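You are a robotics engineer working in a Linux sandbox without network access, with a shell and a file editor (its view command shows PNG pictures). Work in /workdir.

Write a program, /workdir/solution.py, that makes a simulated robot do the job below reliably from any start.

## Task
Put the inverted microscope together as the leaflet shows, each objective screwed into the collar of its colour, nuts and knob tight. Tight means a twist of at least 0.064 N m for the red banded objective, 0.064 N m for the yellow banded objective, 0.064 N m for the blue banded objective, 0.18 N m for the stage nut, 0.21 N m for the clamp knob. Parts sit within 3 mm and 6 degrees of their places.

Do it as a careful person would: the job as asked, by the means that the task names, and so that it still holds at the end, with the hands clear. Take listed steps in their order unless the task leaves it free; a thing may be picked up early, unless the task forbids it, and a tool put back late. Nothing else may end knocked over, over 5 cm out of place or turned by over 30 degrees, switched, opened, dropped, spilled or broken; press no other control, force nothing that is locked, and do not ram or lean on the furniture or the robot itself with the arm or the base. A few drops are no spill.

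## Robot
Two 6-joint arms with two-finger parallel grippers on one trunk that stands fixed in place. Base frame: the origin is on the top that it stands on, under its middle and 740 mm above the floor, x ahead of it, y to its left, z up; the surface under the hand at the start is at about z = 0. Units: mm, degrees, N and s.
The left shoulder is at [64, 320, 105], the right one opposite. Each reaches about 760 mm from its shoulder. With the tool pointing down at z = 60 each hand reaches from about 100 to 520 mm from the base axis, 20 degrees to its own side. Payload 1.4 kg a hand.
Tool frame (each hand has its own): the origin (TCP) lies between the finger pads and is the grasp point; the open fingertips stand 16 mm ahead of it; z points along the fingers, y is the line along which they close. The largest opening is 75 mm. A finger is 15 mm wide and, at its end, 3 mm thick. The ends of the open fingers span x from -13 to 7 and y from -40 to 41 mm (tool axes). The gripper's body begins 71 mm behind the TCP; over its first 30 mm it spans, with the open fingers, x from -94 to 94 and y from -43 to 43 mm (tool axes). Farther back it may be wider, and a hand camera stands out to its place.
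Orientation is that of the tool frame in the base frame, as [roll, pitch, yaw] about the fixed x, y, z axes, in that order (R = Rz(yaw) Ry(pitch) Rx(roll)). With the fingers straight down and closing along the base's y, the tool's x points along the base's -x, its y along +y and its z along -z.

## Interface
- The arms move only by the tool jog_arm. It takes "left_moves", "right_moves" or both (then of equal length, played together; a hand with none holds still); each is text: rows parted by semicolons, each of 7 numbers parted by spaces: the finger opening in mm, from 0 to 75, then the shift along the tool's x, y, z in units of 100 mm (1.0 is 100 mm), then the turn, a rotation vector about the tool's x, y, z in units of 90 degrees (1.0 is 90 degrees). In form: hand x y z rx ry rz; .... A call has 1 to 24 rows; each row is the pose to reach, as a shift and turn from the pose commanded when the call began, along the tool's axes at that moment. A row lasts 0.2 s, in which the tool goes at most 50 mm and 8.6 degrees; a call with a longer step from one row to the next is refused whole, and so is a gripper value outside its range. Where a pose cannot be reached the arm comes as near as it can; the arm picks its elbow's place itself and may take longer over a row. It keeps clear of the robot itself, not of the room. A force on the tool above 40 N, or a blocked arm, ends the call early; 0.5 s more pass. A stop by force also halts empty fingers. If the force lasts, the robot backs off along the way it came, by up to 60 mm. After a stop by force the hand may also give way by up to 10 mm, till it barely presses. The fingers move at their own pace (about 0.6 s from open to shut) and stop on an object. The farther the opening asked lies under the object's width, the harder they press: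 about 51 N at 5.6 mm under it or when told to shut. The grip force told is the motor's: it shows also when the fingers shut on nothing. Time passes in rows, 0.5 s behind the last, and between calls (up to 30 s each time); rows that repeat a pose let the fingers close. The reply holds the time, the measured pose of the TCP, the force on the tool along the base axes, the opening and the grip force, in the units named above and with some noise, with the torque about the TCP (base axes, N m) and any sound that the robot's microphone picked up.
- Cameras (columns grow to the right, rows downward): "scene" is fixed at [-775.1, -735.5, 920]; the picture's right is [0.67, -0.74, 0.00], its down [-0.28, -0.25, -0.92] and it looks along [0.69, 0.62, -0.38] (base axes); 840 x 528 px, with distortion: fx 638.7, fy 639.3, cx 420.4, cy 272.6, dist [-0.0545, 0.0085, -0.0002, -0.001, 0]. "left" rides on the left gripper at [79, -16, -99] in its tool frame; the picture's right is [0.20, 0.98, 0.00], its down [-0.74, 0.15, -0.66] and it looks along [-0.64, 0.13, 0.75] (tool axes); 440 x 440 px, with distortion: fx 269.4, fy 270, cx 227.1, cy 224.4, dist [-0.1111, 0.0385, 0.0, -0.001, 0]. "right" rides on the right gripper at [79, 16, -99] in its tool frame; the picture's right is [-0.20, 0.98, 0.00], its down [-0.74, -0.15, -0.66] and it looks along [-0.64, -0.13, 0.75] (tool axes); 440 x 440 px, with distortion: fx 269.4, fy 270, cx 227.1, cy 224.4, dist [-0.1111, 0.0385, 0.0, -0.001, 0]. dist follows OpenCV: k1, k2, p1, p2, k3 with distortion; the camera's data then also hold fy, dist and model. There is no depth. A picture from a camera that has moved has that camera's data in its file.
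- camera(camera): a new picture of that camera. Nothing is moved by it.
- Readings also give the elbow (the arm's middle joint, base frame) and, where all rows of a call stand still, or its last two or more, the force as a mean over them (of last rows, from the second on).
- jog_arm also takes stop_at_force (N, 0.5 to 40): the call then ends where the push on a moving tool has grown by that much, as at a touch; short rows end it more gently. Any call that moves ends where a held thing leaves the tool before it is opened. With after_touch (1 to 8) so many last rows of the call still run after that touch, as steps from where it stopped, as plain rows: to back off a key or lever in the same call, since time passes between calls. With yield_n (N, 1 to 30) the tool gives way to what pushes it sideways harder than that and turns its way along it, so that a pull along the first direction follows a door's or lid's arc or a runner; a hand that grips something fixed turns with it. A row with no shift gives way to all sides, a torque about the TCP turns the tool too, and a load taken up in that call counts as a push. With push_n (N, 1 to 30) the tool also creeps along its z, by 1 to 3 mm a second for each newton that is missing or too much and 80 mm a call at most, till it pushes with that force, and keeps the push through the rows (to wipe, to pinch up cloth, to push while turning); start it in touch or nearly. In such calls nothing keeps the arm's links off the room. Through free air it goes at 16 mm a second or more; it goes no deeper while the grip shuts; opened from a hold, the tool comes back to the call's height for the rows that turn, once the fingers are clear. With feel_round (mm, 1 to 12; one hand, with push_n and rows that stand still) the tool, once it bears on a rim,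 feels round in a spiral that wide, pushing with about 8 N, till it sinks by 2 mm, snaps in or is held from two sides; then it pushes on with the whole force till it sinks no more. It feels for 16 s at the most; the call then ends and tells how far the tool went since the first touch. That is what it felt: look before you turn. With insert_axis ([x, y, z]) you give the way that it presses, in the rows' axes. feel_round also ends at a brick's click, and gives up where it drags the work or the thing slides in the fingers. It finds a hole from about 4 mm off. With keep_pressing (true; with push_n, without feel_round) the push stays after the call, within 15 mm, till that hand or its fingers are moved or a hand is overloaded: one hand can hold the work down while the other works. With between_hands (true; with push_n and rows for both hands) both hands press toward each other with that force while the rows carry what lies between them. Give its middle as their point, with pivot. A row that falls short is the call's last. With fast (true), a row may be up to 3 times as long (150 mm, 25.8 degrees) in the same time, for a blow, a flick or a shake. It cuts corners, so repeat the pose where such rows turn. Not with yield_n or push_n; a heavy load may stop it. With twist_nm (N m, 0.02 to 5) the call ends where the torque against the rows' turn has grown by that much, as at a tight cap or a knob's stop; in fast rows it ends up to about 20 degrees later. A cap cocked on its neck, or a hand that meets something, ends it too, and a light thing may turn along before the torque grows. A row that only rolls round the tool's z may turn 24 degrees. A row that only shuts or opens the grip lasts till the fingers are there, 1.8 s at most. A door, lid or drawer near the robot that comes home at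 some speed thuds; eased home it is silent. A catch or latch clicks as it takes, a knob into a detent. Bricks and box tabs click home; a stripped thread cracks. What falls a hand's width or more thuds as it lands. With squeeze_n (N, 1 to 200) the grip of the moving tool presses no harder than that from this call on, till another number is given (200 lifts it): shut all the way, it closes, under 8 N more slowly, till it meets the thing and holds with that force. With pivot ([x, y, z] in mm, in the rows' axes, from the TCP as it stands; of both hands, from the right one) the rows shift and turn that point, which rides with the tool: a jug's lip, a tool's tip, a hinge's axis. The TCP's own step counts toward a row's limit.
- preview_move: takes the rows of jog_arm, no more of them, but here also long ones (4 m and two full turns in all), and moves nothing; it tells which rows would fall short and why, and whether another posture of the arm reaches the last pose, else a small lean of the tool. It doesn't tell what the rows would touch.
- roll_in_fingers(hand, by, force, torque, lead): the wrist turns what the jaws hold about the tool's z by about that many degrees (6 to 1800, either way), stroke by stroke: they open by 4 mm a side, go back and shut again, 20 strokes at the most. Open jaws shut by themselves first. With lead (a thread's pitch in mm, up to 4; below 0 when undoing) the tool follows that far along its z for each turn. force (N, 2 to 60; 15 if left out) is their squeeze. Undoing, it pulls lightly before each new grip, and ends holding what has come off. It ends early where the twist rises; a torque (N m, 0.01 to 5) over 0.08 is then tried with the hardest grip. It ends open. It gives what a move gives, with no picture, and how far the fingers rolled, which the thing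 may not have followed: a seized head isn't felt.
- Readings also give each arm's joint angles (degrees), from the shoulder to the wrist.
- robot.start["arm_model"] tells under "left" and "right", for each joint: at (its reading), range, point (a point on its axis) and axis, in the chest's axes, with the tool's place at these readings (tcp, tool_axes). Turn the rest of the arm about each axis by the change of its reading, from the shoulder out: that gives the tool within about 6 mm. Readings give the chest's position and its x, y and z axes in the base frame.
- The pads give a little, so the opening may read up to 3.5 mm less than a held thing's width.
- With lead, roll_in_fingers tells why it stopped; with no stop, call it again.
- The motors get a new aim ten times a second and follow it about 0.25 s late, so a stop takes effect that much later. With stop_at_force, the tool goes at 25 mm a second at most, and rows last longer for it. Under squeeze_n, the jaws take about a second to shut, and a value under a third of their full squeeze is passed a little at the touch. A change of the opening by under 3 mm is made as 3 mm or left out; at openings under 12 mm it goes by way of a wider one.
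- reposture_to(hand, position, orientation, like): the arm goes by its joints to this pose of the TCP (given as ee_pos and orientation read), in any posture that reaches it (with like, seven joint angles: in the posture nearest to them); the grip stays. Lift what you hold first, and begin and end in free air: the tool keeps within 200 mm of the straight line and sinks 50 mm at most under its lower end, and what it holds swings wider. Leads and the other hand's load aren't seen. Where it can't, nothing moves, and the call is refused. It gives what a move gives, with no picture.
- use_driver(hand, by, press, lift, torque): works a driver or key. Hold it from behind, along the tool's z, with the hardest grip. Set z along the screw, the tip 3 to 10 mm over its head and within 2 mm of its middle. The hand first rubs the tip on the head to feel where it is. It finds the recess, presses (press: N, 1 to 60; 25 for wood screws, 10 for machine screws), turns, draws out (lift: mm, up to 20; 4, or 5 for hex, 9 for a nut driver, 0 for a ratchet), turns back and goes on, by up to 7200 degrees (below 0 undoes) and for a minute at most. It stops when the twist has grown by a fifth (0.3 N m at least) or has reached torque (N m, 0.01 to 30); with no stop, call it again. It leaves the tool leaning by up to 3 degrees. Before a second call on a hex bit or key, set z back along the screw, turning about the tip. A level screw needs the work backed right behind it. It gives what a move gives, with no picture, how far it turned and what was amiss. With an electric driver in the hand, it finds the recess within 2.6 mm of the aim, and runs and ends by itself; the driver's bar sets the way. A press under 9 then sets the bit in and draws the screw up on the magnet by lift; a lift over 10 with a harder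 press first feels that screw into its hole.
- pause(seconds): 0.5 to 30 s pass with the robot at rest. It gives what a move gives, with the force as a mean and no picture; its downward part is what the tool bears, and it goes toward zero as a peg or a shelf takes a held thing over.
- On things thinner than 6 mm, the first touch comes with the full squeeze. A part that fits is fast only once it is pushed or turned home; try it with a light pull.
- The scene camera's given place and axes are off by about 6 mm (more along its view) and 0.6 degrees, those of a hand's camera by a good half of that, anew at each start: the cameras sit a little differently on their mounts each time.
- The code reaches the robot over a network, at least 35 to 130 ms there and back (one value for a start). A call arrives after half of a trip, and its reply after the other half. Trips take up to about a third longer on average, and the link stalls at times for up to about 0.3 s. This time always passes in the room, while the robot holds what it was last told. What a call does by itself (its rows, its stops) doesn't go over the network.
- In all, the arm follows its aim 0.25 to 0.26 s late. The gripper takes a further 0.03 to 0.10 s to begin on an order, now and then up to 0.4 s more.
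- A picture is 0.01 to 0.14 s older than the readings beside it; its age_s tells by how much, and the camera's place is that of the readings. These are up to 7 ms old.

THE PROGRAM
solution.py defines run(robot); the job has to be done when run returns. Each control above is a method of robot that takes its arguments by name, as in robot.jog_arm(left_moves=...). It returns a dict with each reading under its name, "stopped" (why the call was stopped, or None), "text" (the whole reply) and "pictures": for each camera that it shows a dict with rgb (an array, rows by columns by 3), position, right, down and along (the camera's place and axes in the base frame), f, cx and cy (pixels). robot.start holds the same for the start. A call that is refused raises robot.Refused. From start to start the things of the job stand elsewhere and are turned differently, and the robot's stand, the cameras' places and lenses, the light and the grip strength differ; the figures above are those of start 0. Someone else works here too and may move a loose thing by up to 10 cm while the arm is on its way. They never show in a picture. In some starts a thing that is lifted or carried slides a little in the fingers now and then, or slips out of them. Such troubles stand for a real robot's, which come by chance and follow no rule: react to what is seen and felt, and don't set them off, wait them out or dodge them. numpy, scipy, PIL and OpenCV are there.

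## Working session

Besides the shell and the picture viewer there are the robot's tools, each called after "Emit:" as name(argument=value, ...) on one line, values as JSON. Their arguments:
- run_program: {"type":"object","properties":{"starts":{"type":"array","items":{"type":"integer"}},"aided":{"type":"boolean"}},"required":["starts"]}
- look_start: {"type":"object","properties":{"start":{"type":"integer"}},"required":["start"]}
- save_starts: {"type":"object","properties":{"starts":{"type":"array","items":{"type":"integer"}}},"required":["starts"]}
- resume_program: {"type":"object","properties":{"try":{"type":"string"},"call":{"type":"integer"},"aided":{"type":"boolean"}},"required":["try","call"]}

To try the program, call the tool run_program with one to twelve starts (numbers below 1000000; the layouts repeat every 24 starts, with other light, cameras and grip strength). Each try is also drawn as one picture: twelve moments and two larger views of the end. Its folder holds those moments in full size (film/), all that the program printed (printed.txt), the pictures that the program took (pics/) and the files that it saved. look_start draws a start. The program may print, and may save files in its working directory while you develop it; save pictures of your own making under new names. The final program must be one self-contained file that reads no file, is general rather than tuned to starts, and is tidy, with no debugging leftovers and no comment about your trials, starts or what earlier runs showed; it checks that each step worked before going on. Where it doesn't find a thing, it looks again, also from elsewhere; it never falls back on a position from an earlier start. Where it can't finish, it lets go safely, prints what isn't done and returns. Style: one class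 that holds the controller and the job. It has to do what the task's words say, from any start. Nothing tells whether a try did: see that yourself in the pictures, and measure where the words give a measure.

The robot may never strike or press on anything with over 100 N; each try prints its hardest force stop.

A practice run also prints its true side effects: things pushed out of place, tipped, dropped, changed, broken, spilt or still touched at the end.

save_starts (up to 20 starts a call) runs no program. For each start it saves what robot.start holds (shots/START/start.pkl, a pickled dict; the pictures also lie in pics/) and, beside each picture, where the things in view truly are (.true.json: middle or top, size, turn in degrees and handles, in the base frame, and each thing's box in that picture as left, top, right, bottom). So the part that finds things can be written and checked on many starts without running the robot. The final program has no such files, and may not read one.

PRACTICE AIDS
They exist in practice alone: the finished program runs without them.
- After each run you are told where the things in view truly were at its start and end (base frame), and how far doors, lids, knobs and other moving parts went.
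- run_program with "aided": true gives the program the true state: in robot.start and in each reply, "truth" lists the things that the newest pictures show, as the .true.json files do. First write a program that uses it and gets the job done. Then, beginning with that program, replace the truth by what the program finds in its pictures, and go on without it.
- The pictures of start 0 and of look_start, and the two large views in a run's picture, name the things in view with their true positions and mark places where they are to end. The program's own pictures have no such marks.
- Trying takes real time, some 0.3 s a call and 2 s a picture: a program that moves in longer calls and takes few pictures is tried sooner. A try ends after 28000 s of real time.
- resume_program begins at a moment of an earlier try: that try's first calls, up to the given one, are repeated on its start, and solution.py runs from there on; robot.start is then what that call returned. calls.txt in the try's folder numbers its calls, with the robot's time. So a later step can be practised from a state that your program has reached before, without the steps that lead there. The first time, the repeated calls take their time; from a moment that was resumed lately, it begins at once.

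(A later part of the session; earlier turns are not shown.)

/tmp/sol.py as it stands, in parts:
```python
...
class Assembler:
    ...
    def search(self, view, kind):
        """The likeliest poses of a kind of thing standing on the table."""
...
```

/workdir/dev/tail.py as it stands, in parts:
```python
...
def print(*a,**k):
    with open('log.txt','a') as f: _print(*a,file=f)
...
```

```bash
cd /workdir; cat src/d_job.py
```

```text
    # ------------------------------------------------------------ choosing grips

    def strain(self, arm, tools, axis, rise, gap, things):
        """How awkward each of some hand poses is, with its approach along an axis; infinite where impossible."""
        poses = shift(axis, np.array([0, .3, 1]) * rise) @ tools[..., None, :, :]
        joints, spare = self.joints_for(arm, poses)
        spare, room = spare.min(-1), np.zeros(poses.shape[:-2])
        if (spare > 2).any():
            room[spare > 2] = self.room(arm, joints[spare > 2], gap, things, -8)
        room = np.minimum(room.min(-1), room[..., -1] - 6)
        cost = 40 / np.clip(spare, 2, 20) + 40 / np.clip(room, 1, 10) + abs(joints[..., 0, 4:]) @ [1 / 10, 1 / 30]
        return np.where(room > 1.2, cost + 12 * (arm.name == 'right'), np.inf)

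    def others(self, thing):
        return [other for other in self.known() if other is not thing]

    def plan(self, thing, start, seat, clear):
        """The best arm and grip to take a part from one pose to another. The cost is infinite if there is none."""
        others, period, top = self.others(thing), PERIOD.get(thing.kind), 2 * MODELS[thing.kind].centre[2]
        seats = seat @ spin(Z, np.arange(0, 360, period or 15))
        plans = []
        for arm in self.arms:
            for x, y, tip, width, turns, handicap in GRIPS[thing.kind]:
                grips = grip_poses((x, y, tip), PITCHES[:, None], np.array(turns))
                rise, gap = max(66, top + 15 - tip), min(width + 16, 75)
                taking = self.strain(arm, start @ grips, start[:3, 2], rise, gap, others)
                tools = seats @ grips[:, :None if period else 1, None]
                giving = self.strain(arm, tools, seat[:3, 2], clear, min(width + 10, 75), others)
                cost = taking[..., None] + giving + PITCHES[:, None, None] / 7 + handicap
                pitch, turn, which = np.unravel_index(cost.argmin(), cost.shape)
                plans.append(Record(cost=cost.min(), arm=arm, grip=grips[pitch, turn], width=width, gap=gap, rise=rise,
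                                    seated=inverse(seat) @ tools[pitch, turn if period else 0, which], pitch=PITCHES[pitch]))
        return min(plans, key=lambda plan: plan.cost)

    def plan_strokes(self, thing):
        """The arm and grip for turning a screwed part, and the longest stroke that they allow."""
        x, y, tip, width, turns, _ = GRIPS[thing.kind][0]
        grips, place = grip_poses((x, y, tip), PITCHES[:, None], np.array(turns)), self.place_of(thing)
        plans = []
        for arm in self.arms:
            strain = self.strain(arm, place @ grips, Z, 25, width + 10, self.others(thing))
            sweeps = np.array([np.roll(strain, k, -1) for k in range(15)])
            cost = np.maximum.accumulate(sweeps, 0) + (400 / (np.arange(15) - .9).clip(.1))[:, None, None] + PITCHES[:, None] / 7
            count, pitch, turn = np.unravel_index(cost.argmin(), cost.shape)
            plans.append(Record(cost=cost.min(), arm=arm, grip=grips[pitch, turn], width=width, gap=width + 10, rise=25,
                                stroke=15 * count, pitch=PITCHES[pitch]))
        return min(plans, key=lambda plan: plan.cost)

    def free_spots(self, thing, arm):
        """Upright poses for a part on free table in front of an arm, the roomiest first."""
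        body, first = MODELS[thing.kind], -80 if arm.name == 'left' else -10
        heading, reach, turn = self.random.uniform((first, 200, 0), (80, 480, 360), (1500, 3)).T
        spots = arm.base @ spin(Z, heading) @ shift(X, reach) @ spin(Z, turn) @ pose(-body.centre * [1, 1, 0])
        points = carry(spots, cover(body, np.eye(4))[:, :3])
        room = np.minimum.reduce([self.distance_to(self.others(thing), points), norm(points[..., :2]) - 110,
                                  norm((points - arm.base[:3, 3])[..., :2]) - 130]).min(1)
        return spots[np.argsort(-room)[:(room > 25).sum()]]

    # ------------------------------------------------------------ picking up

    def confirm(self, arm, thing):
        """Look at a thing again, and give it up if it is not where it was."""
        before = self.place_of(thing)
        merit = self.look(arm).merit.get(id(thing), .5)
        if merit < .45 and thing.frame is not None and thing.trust < 2:
            self.forget(thing)
        if norm((self.place_of(thing) - before)[:3, 3]) > 12:
            raise RuntimeError(f'the {thing.kind} has been moved')

    def reach_for(self, thing, plan):
        """Put the open fingers round a part."""
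        arm = plan.arm
        self.give_way_to(arm)
        for _ in range(4):
            if self.doubt(arm, self.place_of(thing) @ plan.grip, thing) > 4:
                points = np.array([self.place_of(other)[:3, 3] for other in self.known()])
                self.vantage(arm, points, np.exp(-norm(points - self.place_of(thing)[:3, 3]) / 150))
        arm.opening = plan.gap
        self.travel(arm, self.place_of(thing) @ shift(Z, plan.rise) @ plan.grip)
        arm.way_out = self.place_of(thing)[:3, 2]
        for height in (2, 0, 0):
            if height or norm(self.pad_offset(thing, plan)[:3]) > 1.6:
                if height:
                    self.confirm(arm, thing)
                arm.aim = arm.read
                if self.slide(arm, self.place_of(thing) @ shift(Z, height) @ plan.grip, stop_at_force=15):
                    raise RuntimeError(f'the fingers met something beside the {thing.kind}')
                if height:
                    self.confirm(arm, thing)

    def pad_offset(self, thing, plan):
        """From the pads to where they should be on a part."""
        return untwist(inverse(self.tool(plan.arm) @ PAD) @ self.place_of(thing) @ plan.grip @ PAD)

    def take(self, thing, plan):
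        arm = plan.arm
        self.log('plan', thing.kind, arm.name, 'cost', plan.cost, 'pitch', plan.pitch, 'width', plan.width, self.joints_for(arm, self.place_of(thing) @ plan.grip)[0].round())
        self.reach_for(thing, plan)
        self.set_fingers(arm, 0, SQUEEZE.get(thing.kind, 200))
        offset = self.pad_offset(thing, plan)
        self.log('gripped', arm.gap, plan.width, offset, self.robot.last[arm.name + '_gripper_force'])
        if not -5 < arm.gap - plan.width < 3:
            raise RuntimeError(f'the fingers missed the {thing.kind}')
        in_hand = PAD @ twist(offset * [1, 0, 1, 0, 1, 0]) @ inverse(plan.grip @ PAD)
        self.put(thing, in_hand, (2, .3, .6, .7, 1.5, .7), arm, PAD @ spin(Y, plan.pitch))
        arm.held, arm.width, thing.trust = thing, plan.width, 0
        self.back_off(arm, plan.rise)
        self.look(arm)
        thing.trust = 2
        self.log('in hand', self.pad_offset(thing, plan), arm.gap, arm.force)

    # ------------------------------------------------------------ putting on

    def seat_of(self, step):
        return self.place_of(self.fitted[step.host]) @ step.seat if step.host else step.seat

    def miss(self, thing, step):
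        """A part's offset from its seat, leaving out turns that make no difference."""
        offset = inverse(self.seat_of(step)) @ self.place_of(thing)
        return untwist(offset @ spin(Z, -idle_turn(thing.kind, offset)))

    def hand_for(self, arm, step, height, plan=None):
        """The pose of a hand that holds its part at some height over the seat."""
        seat, in_hand = self.seat_of(step), inverse(self.tool(arm)) @ self.place_of(arm.held)
        offset = plan.seated @ in_hand if plan else inverse(seat) @ self.place_of(arm.held)
        return seat @ pose(height * Z, idle_turn(step.kind, offset) * Z) @ inverse(in_hand)

    def line_up(self, arm, step):
        """Bring a held part right over its seat, and look at both."""
        self.slide(arm, self.hand_for(arm, step, step.depth + 7), stop_at_force=15)
        self.look(arm)
        arm.aim = arm.aim @ twist(untwist(inverse(arm.aim) @ arm.read) / 2)
        self.log('lined', self.miss(arm.held, step))

    def insert(self, arm, step):
        """Lower a held part into its seat. Where it bears on a rim, lift it and try a little to the side."""
        thing = arm.held
        for attempt in range(14):
            self.line_up(arm, step)
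            seat = self.seat_of(step)
            depthwise = unit(np.cross(np.cross(seat[:3, 2], (self.place_of(thing) - self.camera(arm))[:3, 3]), seat[:3, 2]))
            aside = seat[:3, :3] @ spin(Z, 137.5 * attempt)[:3, 0] * np.sqrt(max(attempt - 1, 0)) * .7
            aside = pose(aside + .6 * depthwise * (aside @ depthwise))
            self.slide(arm, aside @ self.hand_for(arm, step, step.depth + 2.5), .06, hold=1)
            self.log('  above', self.miss(thing, step), arm.force)
            arm.aim, idle = arm.read, arm.force
            self.creep(arm, aside @ self.hand_for(arm, step, step.depth - 4))
            self.log('pecked', aside[:3, 3], self.miss(thing, step), arm.force)
            if self.miss(thing, step)[2] < step.depth - 1.8 and self.press_home(arm, step, aside, idle):
                return
            self.back_off(arm, step.depth + 7 - self.miss(thing, step)[2])
        raise RuntimeError(f'the {step.name} does not find its seat')

    def press_home(self, arm, step, aside, idle):
        """Push a part that has entered its seat on in short steps, until it is seen to be down.

        The long pillar wedges under a push, so once it is well in it is left to slide home by its weight.
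        """
        thing, axis, slides = arm.held, self.seat_of(step)[:3, 2], step.kind == 'lamp pillar'
        for _ in range(int(step.depth / 3) + 8):
            push = (arm.force - idle) @ axis
            if self.miss(thing, step)[2] < step.rest + .5 or push > 9:
                self.look(arm)
                height = self.miss(thing, step)[2]
                self.log('seen', self.miss(thing, step))
                if height < step.rest + (1.7 if push < 25 else np.clip((step.depth - step.rest) / 2, 1.7, 3)):
                    return True
                if slides and height < step.depth - 8:
                    return True
                if push > (14 if slides else 25) or step.depth > 15 and height > step.depth - 4:
                    break
            self.creep(arm, aside @ self.hand_for(arm, step, max(self.miss(thing, step)[2] - 5, step.rest - 2)))
            self.log('pressed', self.miss(thing, step), arm.force - idle, untwist(inverse(arm.read) @ arm.aim))
        return False

    def place(self, thing, step, plan):
        """Carry a held part to its seat or to a spot on the table, and let go of it there."""
        arm = plan.arm
        self.travel(arm, self.hand_for(arm, step, step.clear, plan))
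        self.look(arm)
        arm.aim, arm.way_out = arm.read, self.seat_of(step)[:3, 2]
        self.log('CK', step.name, 'brought')
        if step.host:
            self.insert(arm, step)
        else:
            self.line_up(arm, step)
            self.slide(arm, self.hand_for(arm, step, -2.5), .06)
        self.settle(thing, step, step.rest, self.miss(thing, step)[5])
        arm.held = None
        self.let_go(arm, plan.width, max(step.clear, 25))
        self.inspect(arm, thing, step, step.rest)

    def settle(self, thing, step, height, turn=0):
        """Take a part to rest in its seat, and allow for all under it having shifted."""
        seated, lean = step.seat @ pose(height * Z, turn * Z), LEAN.get(thing.kind, .25)
        self.put(thing, seated, (.25, .25, 1.2, lean, lean, 1.5) if step.host else ON_TABLE, self.fitted.get(step.host))
        for link in self.ancestry(thing.carrier):
            lean = LEAN.get(link.kind, .1) / 2
            self.loosen(link, (.15, .15, .3 * (link.carrier is not None), lean, lean, .1 + lean), link.frame)

    def let_go(self, arm, width, rise):
        self.slide(arm, self.tool(arm), hold=0)
        self.set_fingers(arm, width + 10)
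        self.back_off(arm, rise)

    def inspect(self, arm, thing, step, height):
        """Look whether a part that was let go rests in its seat or nearby; in doubt, look from elsewhere too."""
        top = carry(self.seat_of(step), [MODELS[thing.kind].centre * [1, 1, 2]])
        for attempt in range(3):
            if attempt:
                self.vantage(arm, top, [1])
                self.settle(thing, step, height)
            for spread in ((0, 0, max(3, step.depth / 5), 0, 0, 1) if step.host else (3, 3, 0, 0, 0, 3), (4, 4, 4, 4, 4, 2)):
                merit = self.look(arm, thing, spread).merit.get(id(thing), .4)
                if merit > .45 or thing.frame is None:
                    break
            self.log('inspected', thing.frame is not None and self.miss(thing, step), merit)
            if merit > .45 and (not step.host or self.sits(thing, step, height)):
                return
        if merit < .3 and not thing.tight:
            self.forget(thing)
            raise RuntimeError(f'the {step.name} has left its seat')
        if step.host and not self.sits(thing, step, height):
            raise RuntimeError(f'the {step.name} does not sit well')

    def sits(self, thing, step, height):
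        miss = self.miss(thing, step)
        return norm(miss[:2]) < 2.5 and miss[2] < max(height + 2.2, 3.2 * bool(step.twist)) and norm(miss[3:]) < 5.5

    # ------------------------------------------------------------ screwing

    def screw(self, thing, step):
        """Turn a part home, stroke by stroke, until the wrist measures well over the torque that makes it tight."""
        plan = self.plan_strokes(thing)
        self.log('strokes', plan.arm.name, plan.cost, 'pitch', plan.pitch, 'stroke', plan.stroke)
        if not np.isfinite(plan.cost):
            raise RuntimeError(f'there is no room to turn the {step.name}')
        arm = plan.arm
        self.reach_for(thing, plan)
        height = self.miss(thing, step)[2]
        start = spin(Z, idle_turn(step.kind, inverse(self.seat_of(step)) @ self.place_of(thing))) @ plan.grip

        def sweep(begin, end, drop, **options):
            turns = np.linspace(begin, end, 3 + int(abs(end - begin) / 6))
            way = self.reading_for(arm, self.seat_of(step) @ shift(Z, height - drop) @ spin(Z, -turns) @ start)
            stopped = self.follow(arm, np.array([arm.aim, *way[1:]]), **options)
            offset = inverse(self.seat_of(step)) @ self.tool(arm) @ inverse(start)
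            return stopped, (60 - idle_turn(step.kind, offset)) % 360 - 60

        total, enough = 0, step.twist + .15
        for count in range(int(600 * step.rest / step.lead / plan.stroke) + 5):
            arm.opening, far = plan.width - 4, height > 1.2 + step.lead * plan.stroke / 360
            stopped, turned = sweep(0, plan.stroke - 12, 1, pace=2 if far else 1.2, hold=0, fast=bool(far),
                                    twist_nm=.6 * step.twist + (.15 if far else .05))
            total += turned
            self.log('stroke', count, round(total), height, (inverse(self.seat_of(step)) @ self.tool(arm) @ inverse(start))[:3, 3], arm.force, arm.torque[2], arm.gap)
            if arm.gap < plan.width - 3.3:
                raise RuntimeError(f'the fingers missed the {step.name}')
            if stopped:
                arm.opening, nudge, torques = 0, 1.2 + 14 * step.twist, [0]
                for angle in np.arange(turned, min(turned + 11 * nudge, plan.stroke), nudge):
                    turned = sweep(angle, angle + nudge, 0, hold=2)[1]
                    torques = [torques[-1], arm.torque[2]]
                    self.log('   tighten', turned, arm.torque)
                    if (sum(torques) + min(torques)) / 3 > enough:
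                        self.log('CK', step.name, 'tight')
                        self.let_go(arm, plan.width, 25)
                        thing.tight = True
                        return self.inspect(arm, thing, step, 0)
                enough = max(enough - .02 * (not far), step.twist + .08)
            drop = min(step.lead * turned / 360, max(height, 0))
            height -= drop
            thing.frame = thing.frame @ shift(Z, -drop)
            arm.opening = plan.width + 10
            sweep(turned, 0, 0, pace=2.4, hold=1, fast=True)
            if count % 3 == 2:
                self.loosen(thing, (0, 0, 1, 0, 0, 0), thing.frame)
                self.look(arm)
                arm.aim, height = arm.read, self.miss(thing, step)[2]
                self.log('  seen', self.miss(thing, step))
        raise RuntimeError(f'the {step.name} does not come tight')

    # ------------------------------------------------------------ the whole job

    def relay(self, thing, step):
        """Move a part to a spot on the table from which it can be fitted with one grip."""
        spots, here = self.free_spots(thing, self.arms[0])[:180:3], self.place_of(thing)
        onward = np.array([self.plan(thing, spot, self.seat_of(step), step.clear).cost for spot in spots])
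        plans = {i: self.plan(thing, here, spots[i], 16) for i in np.argsort(onward)[:16]}
        best = min(plans, key=lambda i: plans[i].cost + 2 * onward[i], default=None)
        if best is None or not np.isfinite(plans[best].cost + onward[best]):
            raise RuntimeError(f'no grip takes the {step.name} to its seat')
        self.log('relay', untwist(spots[best]), onward[best])
        self.take(thing, plans[best])
        self.place(thing, job_step(step.name, step.kind, None, spots[best], 0), plans[best])

    def fit(self, step):
        """Do one step of the leaflet, going on from wherever its part is now."""
        def candidates():
            return [thing for thing in self.known(step.kind) if not any(thing is done for done in self.fitted.values())]

        for count in range(25):
            if candidates() and self.known('stand') and (count > 4 or all(thing.frame is not None for thing in self.things)):
                break
            self.explore()
        if not candidates():
            raise RuntimeError(f'the {step.name} cannot be found')
        thing = max(candidates(), key=lambda thing: (thing.carrier is not None, thing.trust))
        if not (thing.tight or self.sits(thing, step, step.rest)):
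            plan = self.plan(thing, self.place_of(thing), self.seat_of(step), step.clear)
            if plan.cost > 75:
                self.relay(thing, step)
                self.log('CK', step.name, 'relayed')
                plan = self.plan(thing, self.place_of(thing), self.seat_of(step), step.clear)
            if not np.isfinite(plan.cost):
                raise RuntimeError(f'no grip takes the {step.name} to its seat')
            self.take(thing, plan)
            self.place(thing, step, plan)
        if step.twist:
            self.log('CK', step.name, 'on thread')
            self.screw(thing, step)
        self.fitted[step.name] = thing
        self.log('CK', step.name, 'done')

    def set_down(self, arm):
        """Put a held part on the nearest free spot that its grip allows."""
        thing = arm.held
        spots, grip = self.free_spots(thing, arm), inverse(self.place_of(thing)) @ self.tool(arm)
        cost = self.strain(arm, spots @ grip, Z, 25, arm.width + 10, self.others(thing))
        if not np.isfinite(cost).any():
            raise RuntimeError(f'there is no place to put the {thing.kind} down')
        spot = spots[np.argmin(cost + norm(spots[:, :3, 3] - self.tool(arm)[:3, 3]) / 30)]
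        self.place(thing, job_step(thing.kind, thing.kind, None, spot, 0), Record(arm=arm, width=arm.width, seated=grip))

    def recover(self):
        """Get both hands empty and into free air."""
        self.note(self.robot.pause(seconds=1))
        for arm in self.arms:
            arm.aim = arm.read
            self.check_load(arm)
            if not arm.held and not arm.parked:
                self.set_fingers(arm, max(arm.opening, arm.gap + 10 * (arm.opening < arm.gap)))
            if arm.way_out is not None:
                self.back_off(arm, 30)
            if arm.held:
                self.set_down(arm)

    def persist(self, action, *arguments, tries=6):
        """Do something, recovering from mishaps between tries. Tells whether it was done."""
        for attempt in range(tries):
            try:
                if attempt:
                    self.recover()
                action(*arguments)
                return True
            except (RuntimeError, ValueError, self.robot.Refused) as trouble:
                self.log('CK', 'TROUBLE', trouble)
                print(f'Trouble: {trouble}.')
        return False

    def withdraw(self):
        for arm in self.arms:
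            self.park(arm)

    def assemble(self):
        if self.fitted or self.persist(self.survey):
            for step in STEPS:
                if step.name not in self.fitted and not self.persist(self.fit, step):
                    break
        self.persist(self.recover, tries=2)
        self.persist(self.withdraw)
        undone = [step.name for step in STEPS if step.name not in self.fitted]
        print('Not done: ' + ', '.join(undone) + '.' if undone else 'The microscope is put together.')


def run(robot):
    Assembler(robot).assemble()
```

```bash
cd /workdir; cat dev/tail.py dev/build.sh dev/ed.py dev/off.py dev/go.py dev/e6.py dev/t17.py; cat dev/ins.py; cat dev/resume.txt; ls runs | tail -20
```

```text
# ================= development only =================
import os, pickle, time, traceback
np.set_printoptions(precision=2, suppress=True, linewidth=200)
_print=print
def print(*a,**k):
    with open('log.txt','a') as f: _print(*a,file=f)
class Proxy:
    def __init__(s, robot, n=0):
        s.r=robot; s.start=robot.start; s.Refused=robot.Refused; s.n=n; s.t=robot.start.get('t',0); s.replies=[]
    def __getattr__(s, name):
        def call(**kw):
            o=getattr(s.r,name)(**kw); s.n+=1; s.t=o.get('t',s.t); s.last=o
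            s.replies.append((s.n,name,kw,{k:v for k,v in o.items() if k!='pictures'}))
            ex=[x for x in o['text'].split('\n') if x.strip() and not x.startswith(('left_','right_','t:','chest','left joints','right joints'))]
            if name!='camera' and (ex or o['stopped']): print(f'   [{s.n}] TEXT',[x[:110] for x in ex] or o['stopped'])
            return o
        return call
def overlay_(A,view,scale=2):
    im=cv2.resize((np.clip(view.image/np.percentile(view.image[:250],95)*.85,0,1)**.8*255).astype('uint8'),None,fx=scale,fy=scale,interpolation=cv2.INTER_CUBIC)
    sc=A.scene(view.arm,A.state); e=trace(view,sc,range(len(sc)),4)
    for u in (e.pixel+.5)*scale-.5: cv2.circle(im,(int(u[0]*16),int(u[1]*16)),12,(255,0,255),-1,cv2.LINE_AA,4)
    return np.ascontiguousarray(im[:400*scale][::-1,::-1,::-1])
def dump_(A,path):
    d={k:v for k,v in vars(A).items() if k!='robot'}
    for arm in A.arms:
        if hasattr(arm,'view'): arm.view.maps={}
    pickle.dump((A.robot.n,d),open(path,'wb'))
LOOKS=[]; SHORT={k:k.split()[0] if 'objective' in k else k.split()[-1] for k in MODELS}
def log_(A,*w):
    n=A.robot.n
    if w[0]=='look':
        os.makedirs('ov',exist_ok=True); cv2.imwrite(f'ov/{n:04d}.jpg',overlay_(A,w[1]),[1,88]); v=w[1]; w=w[:1]+w[2:]
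        LOOKS.append(dict(n=n,arm=v.arm.name,gap=v.arm.gap,cam=A.camera(v.arm),tool=A.tool(v.arm),read=v.arm.read,things=[(t.kind,A.place_of(t),'hand' if A.is_arm(t.carrier) else t.carrier and t.carrier.kind,v.merit.get(id(t))) for t in A.known()]))
    if w[:2]==('CK','TROUBLE') and isinstance(w[2],ValueError): print(traceback.format_exc()[-700:])
    if w[0]=='CK':
        os.makedirs('ck',exist_ok=True); dump_(A,f'ck/{n}.pkl')
    w=[' '.join(f'{SHORT[k]}{round(100*m)}' for k,m in x) if isinstance(x,list) and x and isinstance(x[0],tuple) else x for x in w]
    print(f'[{n} {A.robot.t:.0f}s]',*[round(float(x),2) if isinstance(x,(float,np.floating)) else str(x).replace('\n','') for x in w])
Assembler.log=log_
def run(robot):
    t=time.time(); res=None
    if robot.start.get('t',0)>0 or 'arm_model' not in robot.start:
        L=[l.split() for l in open('/workdir/dev/resume.txt') if l.strip()]; C=[pickle.load(open(l[0],'rb')) for l in L]
        k=np.argmin([sum(norm(a.read[:3,3]-robot.start[a.name+'_ee_pos']) for a in c[1]['arms']) for c in C]); res=L[k]
        n,d=C[k]; A=Assembler.__new__(Assembler); vars(A).update(d); A.robot=Proxy(robot,n); print('resumed',res)
    if not res: A=Assembler(Proxy(robot))
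    try:
        if res and len(res)>1: exec(open(res[1]).read(),{**globals(),'A':A})
        else: A.assemble()
    except Exception: print(traceback.format_exc()[-900:]); _print(traceback.format_exc()[-120:])
    pickle.dump(A.robot.replies,open('replies.pkl','wb')); dump_(A,'end.pkl'); pickle.dump(LOOKS,open('looks.pkl','wb'))
    for th in A.known(): print('END',th.kind,untwist(A.place_of(th)),th.carrier.kind if th.carrier is not None and not A.is_arm(th.carrier) else '')
    _print('real time',round(time.time()-t),'cpu',round(time.process_time()))
#!/bin/sh
cd /workdir; cat src/[a-d]_*.py dev/tail.py > solution.py; python3 -c "import ast;ast.parse(open('solution.py').read())"
def sub(path, old, new):
    path='/workdir/src/'+{'a':'a_head.py','b':'b_see.py','c':'c_move.py','d':'d_job.py'}[path]
    s=open(path).read(); assert s.count(old)==1, (s.count(old), old); open(path,'w').write(s.replace(old,new))
def redef(path, name, new):
    """replace a method (or top-level def) by name"""
    import re
    path='/workdir/src/'+{'a':'a_head.py','b':'b_see.py','c':'c_move.py','d':'d_job.py'}[path]
    s=open(path).read(); m=re.search(r'^( *)def '+name+r'\(.*?(?=\n\n+ {0,4}(?:def |@|# ---|class |[A-Z_]+ = )|\Z)',s,re.S|re.M); assert m,name
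    if new: s=s[:m.start()]+new.strip('\n')+s[m.end():]
    else: s=s[:m.start()]+s[m.end():].lstrip('\n')
    open(path,'w').write(s.rstrip('\n')+'\n')
import sys,pickle,time,os
import numpy as np
np.set_printoptions(precision=2,suppress=True,linewidth=180)
for f in sorted(os.listdir('/workdir/src')):
    if f[0] in 'abcd' and f.endswith('.py'): SRC=globals().get('SRC','')+open('/workdir/src/'+f).read()
open('/tmp/sol.py','w').write(SRC); sys.path.insert(0,'/tmp')
from sol import *
import sol
def overlay(A,view,scale=2,gain=1.3,extra=(),state=None,box=(0,0,440,400),text=''):
    im=cv2.resize((np.clip(view.image/255*gain,0,1)**.8*255).astype('uint8'),None,fx=scale,fy=scale,interpolation=cv2.INTER_CUBIC)
    st=A.state if state is None else state
    sc=A.scene(view.arm,st)+[(MODELS[k],inverse(A.camera(view.arm,st))@T) for k,T in extra]
    e=trace(view,sc,range(len(sc)),3)
    for u,o in zip((e.pixel+.5)*scale-.5,e.owner): cv2.circle(im,(int(u[0]*16),int(u[1]*16)),12,(255,0,255) if o<len(sc)-len(extra) else (255,255,0),-1,cv2.LINE_AA,4)
    im=np.ascontiguousarray(im[int(box[1]*scale):int(box[3]*scale),int(box[0]*scale):int(box[2]*scale)][::-1,::-1]); cv2.putText(im,text,(3,14),0,.5,(255,255,0)); return im
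def save(name,ims,cols=2):
    h=max(i.shape[0] for i in ims); w=max(i.shape[1] for i in ims); M=np.zeros((h*((len(ims)+cols-1)//cols),w*cols,3),'uint8')
    for k,i in enumerate(ims): M[h*(k//cols):h*(k//cols)+i.shape[0],w*(k%cols):w*(k%cols)+i.shape[1]]=i
    cv2.imwrite(name,M[:,:,::-1])
class Fake:
    def __init__(s,start): s.start=start; s.next=start
    def camera(s,camera): return s.next
import json,glob,copy
def rundir(r): return sorted(glob.glob(f'/workdir/runs/{r}*'))[-1]
import functools
@functools.cache
def replies(r): return pickle.load(open(rundir(r)+'/replies.pkl','rb'))
def picfile(r,n):
    cams=[x[0] for x in replies(r) if x[1]=='camera']; fs=sorted(glob.glob(f'{rundir(r)}/pics/*.png'),key=lambda f:int(f.split('/')[-1].split('_')[0]))
    return fs[len(fs)-len(cams)+cams.index(n)]
def shot(r,n):
    f=picfile(r,n); d=json.load(open(f[:-4]+'.json')); d['rgb']=cv2.imread(f)[:,:,::-1]; return {'pictures':{f.split('_')[-1][:-4]:d}}
def restore(path):
    n,d=pickle.load(open(path,'rb')); A=Assembler.__new__(Assembler); vars(A).update(d); A.robot=Fake(None); return A
def _log(A,*w):
    if VERB[0]: print(*[round(float(x),2) if isinstance(x,(float,np.floating)) else x for x in w if not isinstance(x,Record)])
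VERB=[1]; Assembler.log=_log
def feed(A,r,n):
    """make the next picture be call n of run r"""
    R={x[0]:x for x in replies(r)}; k=max([k for k in R if k<n and 'left_finger_gap' in R[k][3]],default=None)
    if k: A.note(R[k][3])
    A.robot.next=shot(r,n); return A.arms[R[n][2]['camera']=='right']
def merits(A,view): return ' '.join(f"{t.kind}:{100*view.merit[id(t)]:.0f}" for t in A.known() if id(t) in view.merit)
for st in STEPS:
    if st.name not in A.fitted and not A.persist(A.fit,st,tries=1): break
arm=[a for a in A.arms if a.held][0]; th=arm.held; st=[s for s in STEPS if s.kind==th.kind and s.name not in A.fitted][0]
plan=Record(arm=arm,width=arm.width,seated=inverse(A.seat_of(st))@A.hand_for(arm,st,0))
for k in range(5):
    A.log('=== trial',k)
    try:
        if k:
            plan=A.plan(th,A.place_of(th),A.seat_of(st),st.clear)
            if not np.isfinite(plan.cost): A.log('no plan'); break
            A.take(th,plan)
        A.place(th,st,plan)
    except RuntimeError as e:
        A.log('CK','TROUBLE',e); A.recover()
from off import *
A=restore('/workdir/runs/032_start13/ck/372.pkl'); VERB[0]=0
arm=feed(A,'032_start13',374); th=arm.held; st=[s for s in STEPS if s.name=='stage nut 2'][0]
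view=A.picture(arm); A.believe(A.fit_scene(view,[t for t in A.known() if t is not th and t.kind!='leaflet']))
print(A.state[arm.slots[MOUNT]],A.state[A.arms[0].slots[MOUNT]],arm.gap)
ims=[overlay(A,view,4,1.6,box=(170,130,280,230))]
f=A.match(view,[th]); print(f.quality[id(th)],A.miss(th,st))
f=A.match(view,[],fingers=True); print('fingers',f.agreed,f.expected,(f.state-A.state)[arm.slots[MOUNT]])
A.loosen(th,(4,2,4,2,8,1),PAD); res=[]
rng=np.random.default_rng(0)
scene,index=A.scene(arm,A.state),A.index_of(th); about=scene[index][1]@inverse(th.frame)@PAD
for k in range(40):
    d=rng.normal(size=6)*[2,.7,2,1,5,0]; f=A.match(view,[th],(4,3,2,2),guess=about@twist(d)@inverse(about)); res.append((f.quality[id(th)],f))
res.sort(key=lambda r:-r[0])
for q,f in res[:5]:
    B=copy.copy(A); B.state=f.state; print(round(q,2),round(A.appraise(view,th,f.state),2),B.miss(th,st),untwist(inverse(PAD)@inverse(B.tool(arm))@B.place_of(th)@inverse(A.place_of(th))@A.tool(arm)@PAD))
ims.append(overlay(A,view,4,1.6,box=(170,130,280,230),state=res[0][1].state)); save('/workdir/v/a.png',ims)
import sys,re,glob,collections
T=collections.defaultdict(list)
for d in sorted(glob.glob(f'/workdir/runs/{sys.argv[1]}*')):
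    cur=None
    for l in open(d+'/log.txt'):
        m=re.search(r'CK (.*) brought',l)
        v=lambda:[[float(x) for x in g.split()] for g in re.findall(r'\[([-\d. e+]+)\]',l.split(']',1)[1])]
        if m: cur=[d.split('start')[1]+':']; T[re.sub(r' \d','',m[1])].append(cur)
        elif cur is None: pass
        elif ' pecked ' in l: cur.append(f'k{v()[1][2]:.0f}')
        elif ' seen ' in l and '  seen' not in l: cur.append(f'P{v()[0][2]:.0f}')
        elif ' eased ' in l: cur.append(f'E{v()[0][2]:.0f}')
        elif ' inspected ' in l: cur.append(f'={v()[0][2]:.1f}/{l.split()[-1][1:]}' if v() else '=?')
        elif ' plan ' in l: cur=None
for k,c in T.items():
    if len(sys.argv)<3 or re.search(sys.argv[2],k): print(k,'|',' '.join(''.join(x[:14])+('..' if len(x)>14 else '') for x in c))
/workdir/runs/026_start2/ck/446.pkl /workdir/dev/e6.py
/workdir/runs/026_start7/ck/503.pkl /workdir/dev/e6.py
/workdir/runs/026_start8/ck/506.pkl /workdir/dev/e6.py
026_start4
026_start5
026_start6
026_start7
026_start8
027_start7
028_start7
029_start2
030_start2
031_start7
032_start10
032_start11
032_start12
032_start13
032_start14
032_start3
032_start4
032_start5
032_start6
032_start9
```

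```bash
cd /workdir; grep -h "plan lamp arm" runs/026_start*/log.txt runs/032_start*/log.txt | cut -c1-120; python3 dev/ins.py 032; grep -n "plan lamp arm" runs/032_start4/log.txt | head -1; awk '/plan lamp arm/{f=1} f{print; n++} n>42{exit}' runs/032_start4/log.txt | cut -c1-170
```

```text
[476 1022s] plan lamp arm left cost 28.84 pitch 35 width 22.6 [-39.  51.  59.  46. -24.  39.]
[495 1057s] plan lamp arm left cost 24.12 pitch 45 width 35.7 [-60.   2. 134.   2.   9.  -9.]
[490 1068s] plan lamp arm left cost 34.17 pitch 50 width 35.7 [-55.  45.  72.  21.  34. -35.]
[496 1066s] plan lamp arm left cost 24.92 pitch 45 width 35.7 [-59.  50.  60.  37.  31. -41.]
[528 1113s] plan lamp arm left cost 24.42 pitch 45 width 35.7 [-41.  52.  60.  25.   9.  -9.]
[513 1094s] plan lamp arm left cost 32.6 pitch 40 width 22.6 [-38.  53.  56.  42. -27.  41.]
[523 1123s] plan lamp arm left cost 34.29 pitch 40 width 22.6 [-38.  53.  56.  42. -27.  41.]
[526 1131s] plan lamp arm left cost 31.49 pitch 40 width 22.6 [-38.  53.  56.  42. -27.  41.]
[529 1140s] plan lamp arm left cost 32.4 pitch 40 width 22.6 [-38.  53.  56.  42. -27.  41.]
[532 1148s] plan lamp arm left cost 30.17 pitch 40 width 22.6 [-38.  53.  56.  42. -27.  41.]
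[535 1157s] plan lamp arm left cost 32.56 pitch 40 width 22.6 [-38.  53.  56.  42. -27.  41.]
[463 1065s] plan lamp arm left cost 29.77 pitch 45 width 35.7 [-56.  45.  68.  33.  35. -41.]
[490 1065s] plan lamp arm left cost 27.33 pitch 45 width 35.7 [-56.  50.  62.  30.  28. -34.]
[557 1156s] plan lamp arm left cost 29.43 pitch 50 width 35.7 [-45.  44.  77.  11.  13. -15.]
[537 1148s] plan lamp arm left cost 28.98 pitch 50 width 35.7 [-54.  49.  66.  30.  39. -35.]
[547 1167s] plan lamp arm left cost 27.99 pitch 50 width 35.7 [-54.  29. 101.   0.  14. -11.]
[549 1187s] plan lamp arm left cost 30.95 pitch 40 width 22.6 [-38.  50.  62.  38. -21.  27.]
[567 1220s] plan lamp arm left cost 25.89 pitch 50 width 35.7 [-54.   7. 133.  -4.  10.  -9.]
nosepiece | 10:k5P0=-0.7/.67 11:k4P-0=-0.4/.68 12:k7P-1=-0.5/.76 13:k6P-1=-0.7/.68 14:k6P-1=-0.5/.66 3:k7P-1=-0.8/.7 4:k6P-1=-0.5/.69 5:k7P-1=-0.5/.73 6:k6P0=-0.5/.73 9:k6P-1=-0.8/.68
red objective | 10:k3P3=2.6/.62=1.4/.57 11:k2P3=3.2/.62=0.9/.61 12:k3P3=2.9/.64=1.4/.59 13:k3k3k3P4=2.9/.65=1.2/.6 14:k2P3=2.6/.61=2.2/.61 3:k2P2=2.9/.68=3.2/.59=0.7/.67 4:k2P3=2.4/.72=1.6/.61 5:k4k3k3P3=3.4/.66=1.0/.66 6:k3P3=2.5/.66=3.3/.58=2.0/.62 9:k3P3=2.7/.66=2.9/.59
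yellow objective | 10:k2P2=2.9/.62=0.4/.59 11:k3P3=3.0/.69=0.1/.6 12:k3P3=3.0/.7=0.3/.66 13:k2P3=2.8/.65=0.8/.63 14:k2P2=3.0/.63=0.3/.52 3:k2P3=2.6/.61=0.2/.49 4:k2P2=3.0/.7=0.3/.58 5:k3k3P3=2.7/.68=0.6/.67 6:k3P3=3.1/.7=0.5/.46 9:k2P3=3.1/.7=1.2/.59
blue objective | 10:k2P3=3.3/.76=1.3/.71 11:k2P2=3.1/.71=1.4/.68 12:k3k3P3=3.4/.79=0.7/.72 13:k3P3=3.4/.8=0.9/.73 14:k1P2=3.2/.76=1.1/.67 3:k2P3=3.4/.73=1.1/.69 4:k3P3=2.9/.71=2.0/.73 5:k3P3=3.4/.74=1.1/.63 6:k3k3P3=3.4/.76=1.2/.58 9:k3k3P3=3.4/.73=2.0/.62
stage plate | 10:k17P-1=-0.1/.58 11:k16P-1=-0.9/.63 12:k17P-1=-0.7/.67 13:k19P0=-0.6/.66 14:k20k18P-1=-0.4/.69 3:k17P-1=-0.7/.62 4:k18P-0=-1.0/.7 5:k19P-1=-0.8/.61 6:k18P-1=-0.8/.54 9:k19P-1=-0.7/.67
stage nut | 10:k10P5=6.0/.64=-0.2/.59 10:k7P6=6.1/.65=0.1/.69 11:k8P5=5.8/.74=-0.3/.61 11:k8P6=5.9/.66=0.1/.69 12:k7P6=6.0/.71=0.1/.66 12:k8P6=6.0/.7=0.2/.65 13:k9P5=6.3/.58=0.1/.66 13:k11k12k11k11k12k10P11P9P7=-3.5/.29=6.7/.32=11.3/.31 14:k9P4=6.0/.62=-0.0/.46 14:k8P5=5.8/.68=-0.2/.57 3:k9P5=6.1/.62=-0.1/.64 3:k9P6=5.9/.71=0.1/.75 4:k7P5=5.8/.73=-0.2/.58 4:k9P5=5.9/.66=0.2/.64 5:k7P6=5.8/.67=-0.1/.6 5:k8P7=6.1/.62=0.1/.62 6:k9P5=6.1/.72=-0.1/.64 6:k8P5=5.9/.74=0.2/.7 9:k7P6=5.9/.68=-0.3/.69 9:k8P6=5.9/.75=0.0/.69
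dish ring | 10:k3P1=0.7/.69 11:k3P1=0.7/.68 12:k5P1=0.5/.74 14:k3P0=0.5/.71 3:=0.1/.72 3:=0.1/.7 4:k2P1=0.6/.73 5:k3P0=0.5/.75 6:k4P1=0.5/.74 9:k2P1=0.4/.73
culture dish | 10:k2P-1=-0.2/.64 11:k1P-2=0.2/.69 12:k1P1=0.1/.64 14:k1P-0=0.1/.7 4:k1P-0=0.4/.68 5:k1P-1=0.3/.7 6:k1P-2=0.2/.65 9:k1P-0=0.2/.67
lamp pillar | 10:k48P47k47P47k47P47k47P47k48P47k50k47P47.. 11:k46P25=0.7/.75 12:k49k47P35=-0.2/.81 14:k46P40=-0.9/.66 4:k47P48k47P40=1.1/.82 5:k47P46k47P38=0.4/.78 6:k48P23=0.2/.82 9:=0.0/.68 9:k47P46P36=-1.2/.72
lamp arm | 10:k21k18P-0=-0.3/.6 12:k18P-1=-0.8/.76 14:k19P19k20P18P-0=1.1/.47 4:k18P15P15P15P17P17P16P16k22k22k21k22k27.. 5:k18P-0=-0.7/.55 6:k18P-1=-0.8/.6 9:=-0.0/.69 9:k18P-1=-0.7/.65
clamp knob | 10:k13k11k9P6=4.7/.85=-0.6/.71 12:k9P5=5.0/.84=-0.7/.63 14:k9P6=5.8/.79=-0.3/.64 5:k10P5=5.4/.83=-0.8/.71 6:k12k9P5=4.6/.75=-1.1/.61 9:k9P5=5.0/.65=-1.1/.55
condenser | 10:k32P2P2P2P2P2=0.6/.7 12:k30P3P2P1=0.5/.73 14:k32P2P2P1=0.3/.76 5:k32P2P2P2P2P2=0.4/.71 6:k32P2P2P2=0.4/.74 9:k33P3P2P2=2.0/.71
light filter | 10:k3P1=0.9/.58 12:k3P-6=0.3/.56 14:k2P1=0.5/.64 5:k3P0=0.4/.66 6:k2P2=1.5/.45 9:k3P1=1.1/.41=1.4/.71
lamp housing | 10:k7P1=0.5/.65 12:k8P0=0.3/.72 14:k8P1=0.5/.69 5:k8P0=0.5/.7 6:k7P0=0.3/.68 9:k8P1=0.3/.65
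eyepiece | 10:k18P2P0=0.3/.68 10:k18P1=0.2/.66 12:k20P1=0.6/.65 12:k19P1=0.4/.68 14:k16P1=0.0/.64 14:k18P1=-0.1/.69 5:k17P1=0.4/.71 6:k17P1=0.4/.68 6:k17P1=0.2/.69 9:k19P1=0.3/.7 9:k18P0=0.2/.65
eyecup | 10:k9k9k8P-0=-0.6/.84 10:k8P0=-0.7/.87 12:k8P8P-0=-0.5/.84 12:k7P-0=-0.6/.89 14:k8P-0=-0.5/.86 14:k5P-0=-0.6/.87 6:k8P7P0=-0.6/.9 6:k8P2P1=-0.7/.88 9:k8P1=-0.6/.87 9:k6P-0=-0.7/.87
490:[557 1156s] plan lamp arm left cost 29.43 pitch 50 width 35.7 [-45.  44.  77.  11.  13. -15.]
[557 1156s] plan lamp arm left cost 29.43 pitch 50 width 35.7 [-45.  44.  77.  11.  13. -15.]
[557 1156s] travel right [[ 65.  31.  34.  64.  18. -19.] [-30. -15.  94.  78.  -1.  -3.]] 1 [60.37 82.  ] 20
[559 1163s] travel left [[ 93. -14.  93.  80.   1.  -4.] [-24.  24.  73.  30.   2.  -4.] [-45.  40.  68.  24.  13. -15.]] 23 [82.   32.26] 20
[563 1172s] look left 159/169 s1 arm82
[565 1176s] look left 120/149 s3 arm68
[568 1181s] gripped 35.0 35.7 [ 0.97  0.34  0.2  -0.13  0.38  0.38] 52.6
[570 1183s] slip lamp arm [-0.74  0.04 -0.81 -0.01  0.11 -0.01] 1.16
[570 1183s] look left 108/146 s1 arm73
[570 1183s] in hand [ 1.03  0.2  -1.26 -1.35  0.81 -0.32] 35.0 [ 1.4 -1.3 -3. ]
[570 1183s] travel left [[-44.  40.  69.  24.  12. -16.] [-57. -26.  96.  60.  35. -35.] [-57. -27.  98.  76.  38. -44.]] 36 [16.28 20.83] 20
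[573 1191s] look left 229/327 s25 plate89 ring81 pillar57 arm71
[573 1191s] CK lamp arm brought
[575 1194s] look left 265/382 s16 plate68 ring75 pillar56 arm69
[575 1194s] lined [-2.77 -0.74 27.76  0.12  0.64  0.66]
[576 1196s]   above [-1.7  -1.13 25.69 -0.12  0.06  0.21] [ 0.1 -0.4  1. ]
[577 1198s] pecked [ 0.  0. -0.] [ 0.97 -0.67 17.57 -0.03  0.14 -0.1 ] [0.4 0.2 2.9]
[578 1200s] pressed [ 0.67  1.24 15.71  0.52 -0.62  0.08] [-4.8  0.3  7.3] [ 2.19  1.51  1.34 -0.34  0.5   0.34]
[579 1202s] pressed [ 0.2   2.33 14.77  1.39 -0.38  0.12] [-7.2  3.3 11.3] [ 6.26  1.78  2.32 -0.54  1.91  0.65]
[580 1202s] far lamp arm 0.42 0.83 [-0.08 -2.   -0.39 -5.65  0.01  0.26]
[580 1202s] look left 261/356 s18 plate69 ring67 pillar54 arm76
[580 1202s] seen [-0.26  0.72 14.85 -4.33 -0.46  0.05]
[581 1207s] pressed [-0.77  3.23 13.58  0.67  0.2   0.59] [-7.   3.9 11.5] [11.02  1.44  0.78  0.09  2.61  0.83]
[582 1207s] slip lamp arm [-0.99  0.04 -2.07  0.03 -0.03 -0.06] 1.48
[582 1207s] look left 162/321 s22 plate62 ring72 pillar51 arm44
[582 1207s] seen [-0.74  2.57 15.24  1.46  0.19  0.54]
[583 1210s] pressed [-0.95  3.07 14.25  1.18 -0.87  0.75] [-12.2   2.   16. ] [15.37  1.01  0.07  0.04  3.9   1.87]
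[584 1210s] far lamp arm 0.42 0.58 [-0.07 -9.84  1.67 -2.5  -0.14 -0.08]
[584 1210s] look left 167/288 s21 plate62 ring77 pillar53 arm55
[584 1210s] seen [-1.14 -6.46 15.25 -0.8  -1.25  0.39]
[585 1214s] pressed [ 0.24 -1.67 11.41  0.11 -0.7   0.46] [-18.1   3.5  20.4] [15.97  0.69  1.3   0.06  4.09  2.75]
[586 1214s] slip lamp arm [-6.24 -0.29  1.4  -0.06  0.44  0.01] 1.18
[586 1214s] far lamp arm 0.39 0.42 [ -0.54 -12.43   2.61   0.62   0.08  -0.06]
[586 1214s] look left 131/281 s51 plate60 ring77 pillar43 arm35
[586 1214s] seen [ 0.25  2.69 17.2   1.71 -0.85  0.76]
[587 1218s] pressed [ 0.89  3.94 17.56  1.66 -0.83  1.54] [-14.9   2.9  19.2] [22.14  1.82  0.33  0.8   5.89  4.26]
[588 1218s] far lamp arm 0.22 0.18 [-0.76  8.01 -5.71  0.15  0.14  0.01]
[588 1218s] look left 77/152 s11 plate58 pillar44 arm22
[588 1218s] seen [ 0.64  4.14 16.68  1.64 -0.98  1.64]
[589 1223s] pressed [ 0.08  4.18 15.44  1.35 -1.07  1.56] [-14.9   1.8  24.5] [27.06  2.26 -1.68  1.47  7.37  5.95]
[590 1223s] far lamp arm 0.21 0.18 [  0.5   10.13 -27.77   3.43  -0.25  -0.07]
[590 1223s] look left 74/157 s36 plate55 pillar40 arm19
[590 1223s] seen [ 0.76  4.88 15.53  1.49 -1.17  1.38]
[591 1228s] pressed [ 0.89  4.14 16.05  1.26 -0.85  0.93] [-12.4   3.7  25.5] [32.97  3.72 -3.18  1.73  8.71  7.11]
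```

```bash
cd /workdir; cat > dev/t18.py <<'E'
import re,glob,collections
T=collections.defaultdict(list)
for d in sorted(glob.glob('/workdir/runs/032*')):
    kind=None; last=''
    for l in open(d+'/log.txt'):
        m=re.search(r'\] plan (.*) (left|right) cost ([\d.]+) pitch (\d+)',l)
        if m: kind=m[1]; T['cost '+kind].append(f"{m[2][0]}{float(m[3]):.0f}/{m[4]}")
        if ' look ' in l: last=l
        if re.search(r'\] seen ',l):
            s=kind.split()[0] if 'objective' in kind else kind.split()[-1]
            ms=re.findall(s+r'(\d+)',last); T[kind].append('/'.join(ms) or '-')
for k,v in T.items(): print(k,' '.join(v))
E
python3 dev/t18.py;  awk '/CK stage nut 2 brought/{f=1} f{print; n++} n>60{exit}' runs/032_start13/log.txt | tail -24 | cut -c1-170
```

```text
cost nosepiece l16/7 l16/7 l15/0 l16/7 l16/7 l15/0 l16/7 l15/7 l15/7 l16/0 l16/7
nosepiece 66 63 69 67 59 63 64 72 66 65
cost red objective l16/7 l18/7 l16/7 l17/7 l16/7 l16/7 l21/14 l17/7 l17/7 l18/7
red objective 68 67 68 69 62 63 67 70 66 70
cost yellow objective l15/14 l14/7 l14/7 l14/14 l14/7 l15/14 l14/7 l16/14 l14/14 l15/21
yellow objective 55 63 65 65 54 64 59 65 63 60
cost blue objective l15/7 l15/14 l14/7 l14/7 l14/7 l14/7 l17/21 l15/14 l15/7 l16/21
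blue objective 75 69 71 68 71 76 70 72 69 73
cost stage plate l34/7 l23/14 l20/14 l22/14 l22/14 l21/14 l22/14 l21/21 l22/14 l22/21
stage plate 68 70 67 72 67 69 68 75 70 70
cost stage nut l20/21 l23/21 l20/21 l24/21 l21/14 l20/14 l22/21 l22/21 r65/50 l23/28 l22/14 l26/21 l20/14 l24/21 l20/14 l22/14 l24/21 l21/21 l22/28 l20/14 l27/14 l22/21 l26/21
stage nut 64 55/59 67 67 69 64 64 49 40 15 57 54/57 58/65 54/68 59 64 64 59 63 61 65 45/58
cost dish ring l29/21 l30/21 l31/14 l30/21 l30/21 l30/21 l30/21 l31/21 l37/14 l29/21 l30/21
dish ring 74 73 77 72 71 80 77 73
cost culture dish l34/28 l33/40 l31/35 l35/45 l31/28 l32/35 l31/28 l33/40
culture dish 42 38 52 66 61 52 63 64
cost lamp pillar l28/40 r52/45 l32/45 l44/50 r52/45 l28/50 r54/50 r58/45 l33/50 l32/50 l25/40
lamp pillar 64 62 63 60 60 62 66 53 66 57 64 68 55 54 73 65 53
cost lamp arm l24/45 l33/40 l34/40 l31/40 l32/40 l30/40 l33/40 l30/45 l27/45 l29/50 l29/50 l28/50 l31/40 l26/50
lamp arm 63 70 53 64 55 76 44 55 35 22 19 24 16 19 18 16 19 20 65 62 59
cost clamp knob l23/40 l23/35 l25/40 l26/35 l24/40 l23/45
clamp knob 77 77 76 70 63 54
cost condenser l34/40 l37/40 l37/40 l35/45 l39/40 l35/45
condenser 65 66 67 70 72 71 69 70 71 73 72 75 75 65 66 67 76 78 72 73 69 76
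cost light filter l29/35 l30/40 l29/35 l29/40 l29/45 l29/45
light filter 36 37 45 56 52 54
cost lamp housing l20/40 l20/40 l20/40 l20/45 l20/45 l20/45
lamp housing 58 67 60 64 66 55
cost eyepiece l19/35 l19/35 l20/45 l20/40 l19/35 l20/40 l20/35 l21/45 r38/7 l20/35 l22/35 l20/40 l20/45
eyepiece 67/73 66/73 52/68 55/79 75/47 67 60/75 60/80 63/80 60/60 60/67 64/61
cost eyecup l27/40 l27/40 l27/40 l28/45 l27/40 l27/40 l27/45 l28/45 l28/45 l28/45 l28/50
eyecup 81/78 79/72 87/81 83/79 81/85 83/72 83/85 83/76 84/80 84/66 81/85 81 83/79
[409 893s] far stage nut 0.23 0.41 [ -0.26  -0.38 -23.02 -18.97   0.29   0.36]
[409 893s] look right 545/698 s5 stand77 nosepiece54 yellow68 blue77 plate64 nut15 knob57 eyepiece51
[409 893s] seen [-1.32 -0.42  7.18  0.31  1.03 -0.  ]
[413 899s] far stage nut 0.1 0.19 [ 0.1   0.15 -6.09  0.01  0.01  0.  ]
[413 899s] look right 0/0 s0 nut11
[414 899s] slip stage nut [ 0.64 -4.52 -4.92 -7.75  0.54  0.24] 1.3
[414 899s] far stage nut 0.29 0.45 [-4.52 -6.98 -3.96  1.54 -2.07 -0.03]
[414 899s] look right 20/42 s0 nut29
[414 899s] inspected [-6.62 -8.81 -3.45 -3.45 -0.98  0.  ] 0.29
[414 899s] travel right [[ 69.  16. 100.  -4.  -8.   5.] [ 70.  17.  87.  20. -10.  16.] [ 69.  31.  51.  81. -21.  50.]] 3 [32.77 47.  ] 20
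[417 906s] look right 367/455 s2 stand69 nosepiece46 plate76 nut39 nut18 pillar74 arm79
[418 906s] slip stage nut [-0.   -0.   -2.35  0.   -0.    0.26] 1.14
[418 906s] far stage nut 0.34 0.19 [-0.   -0.02 11.5   0.01 -0.01 -0.  ]
[418 906s] look right 0/0 s0 nut22
[419 906s] slip stage nut [-14.4   -0.92   4.76   4.29   3.91  -2.57] 1.98
[419 906s] far stage nut 0.36 0.25 [-14.33  -0.11   8.53  -5.07   4.35   0.01]
[419 906s] look right 15/41 s1 nut32
[419 906s] inspected [-14.13  -0.76   6.66   1.24   0.35  -0.  ] 0.32
[419 906s] travel right [[ 69.  31.  51.  81. -21.  49.] [ 44.  14.  63.  74.   7. -10.]] 1 [47. 47.] 20
[421 912s] look right 439/548 s6 stand77 nosepiece43 yellow57 plate78 nut44 nut29 pillar63 arm81 housing71 eyepiece82
[422 912s] slip stage nut [-0.    0.    5.82 -0.    0.   -0.19] 1.15
[422 912s] far stage nut 0.38 0.36 [-0.02 -0.2   3.71  0.05  0.02 -0.01]
[422 912s] look right 11/27 s1 nut29
[423 912s] look right 12/27 s1 nut31
```

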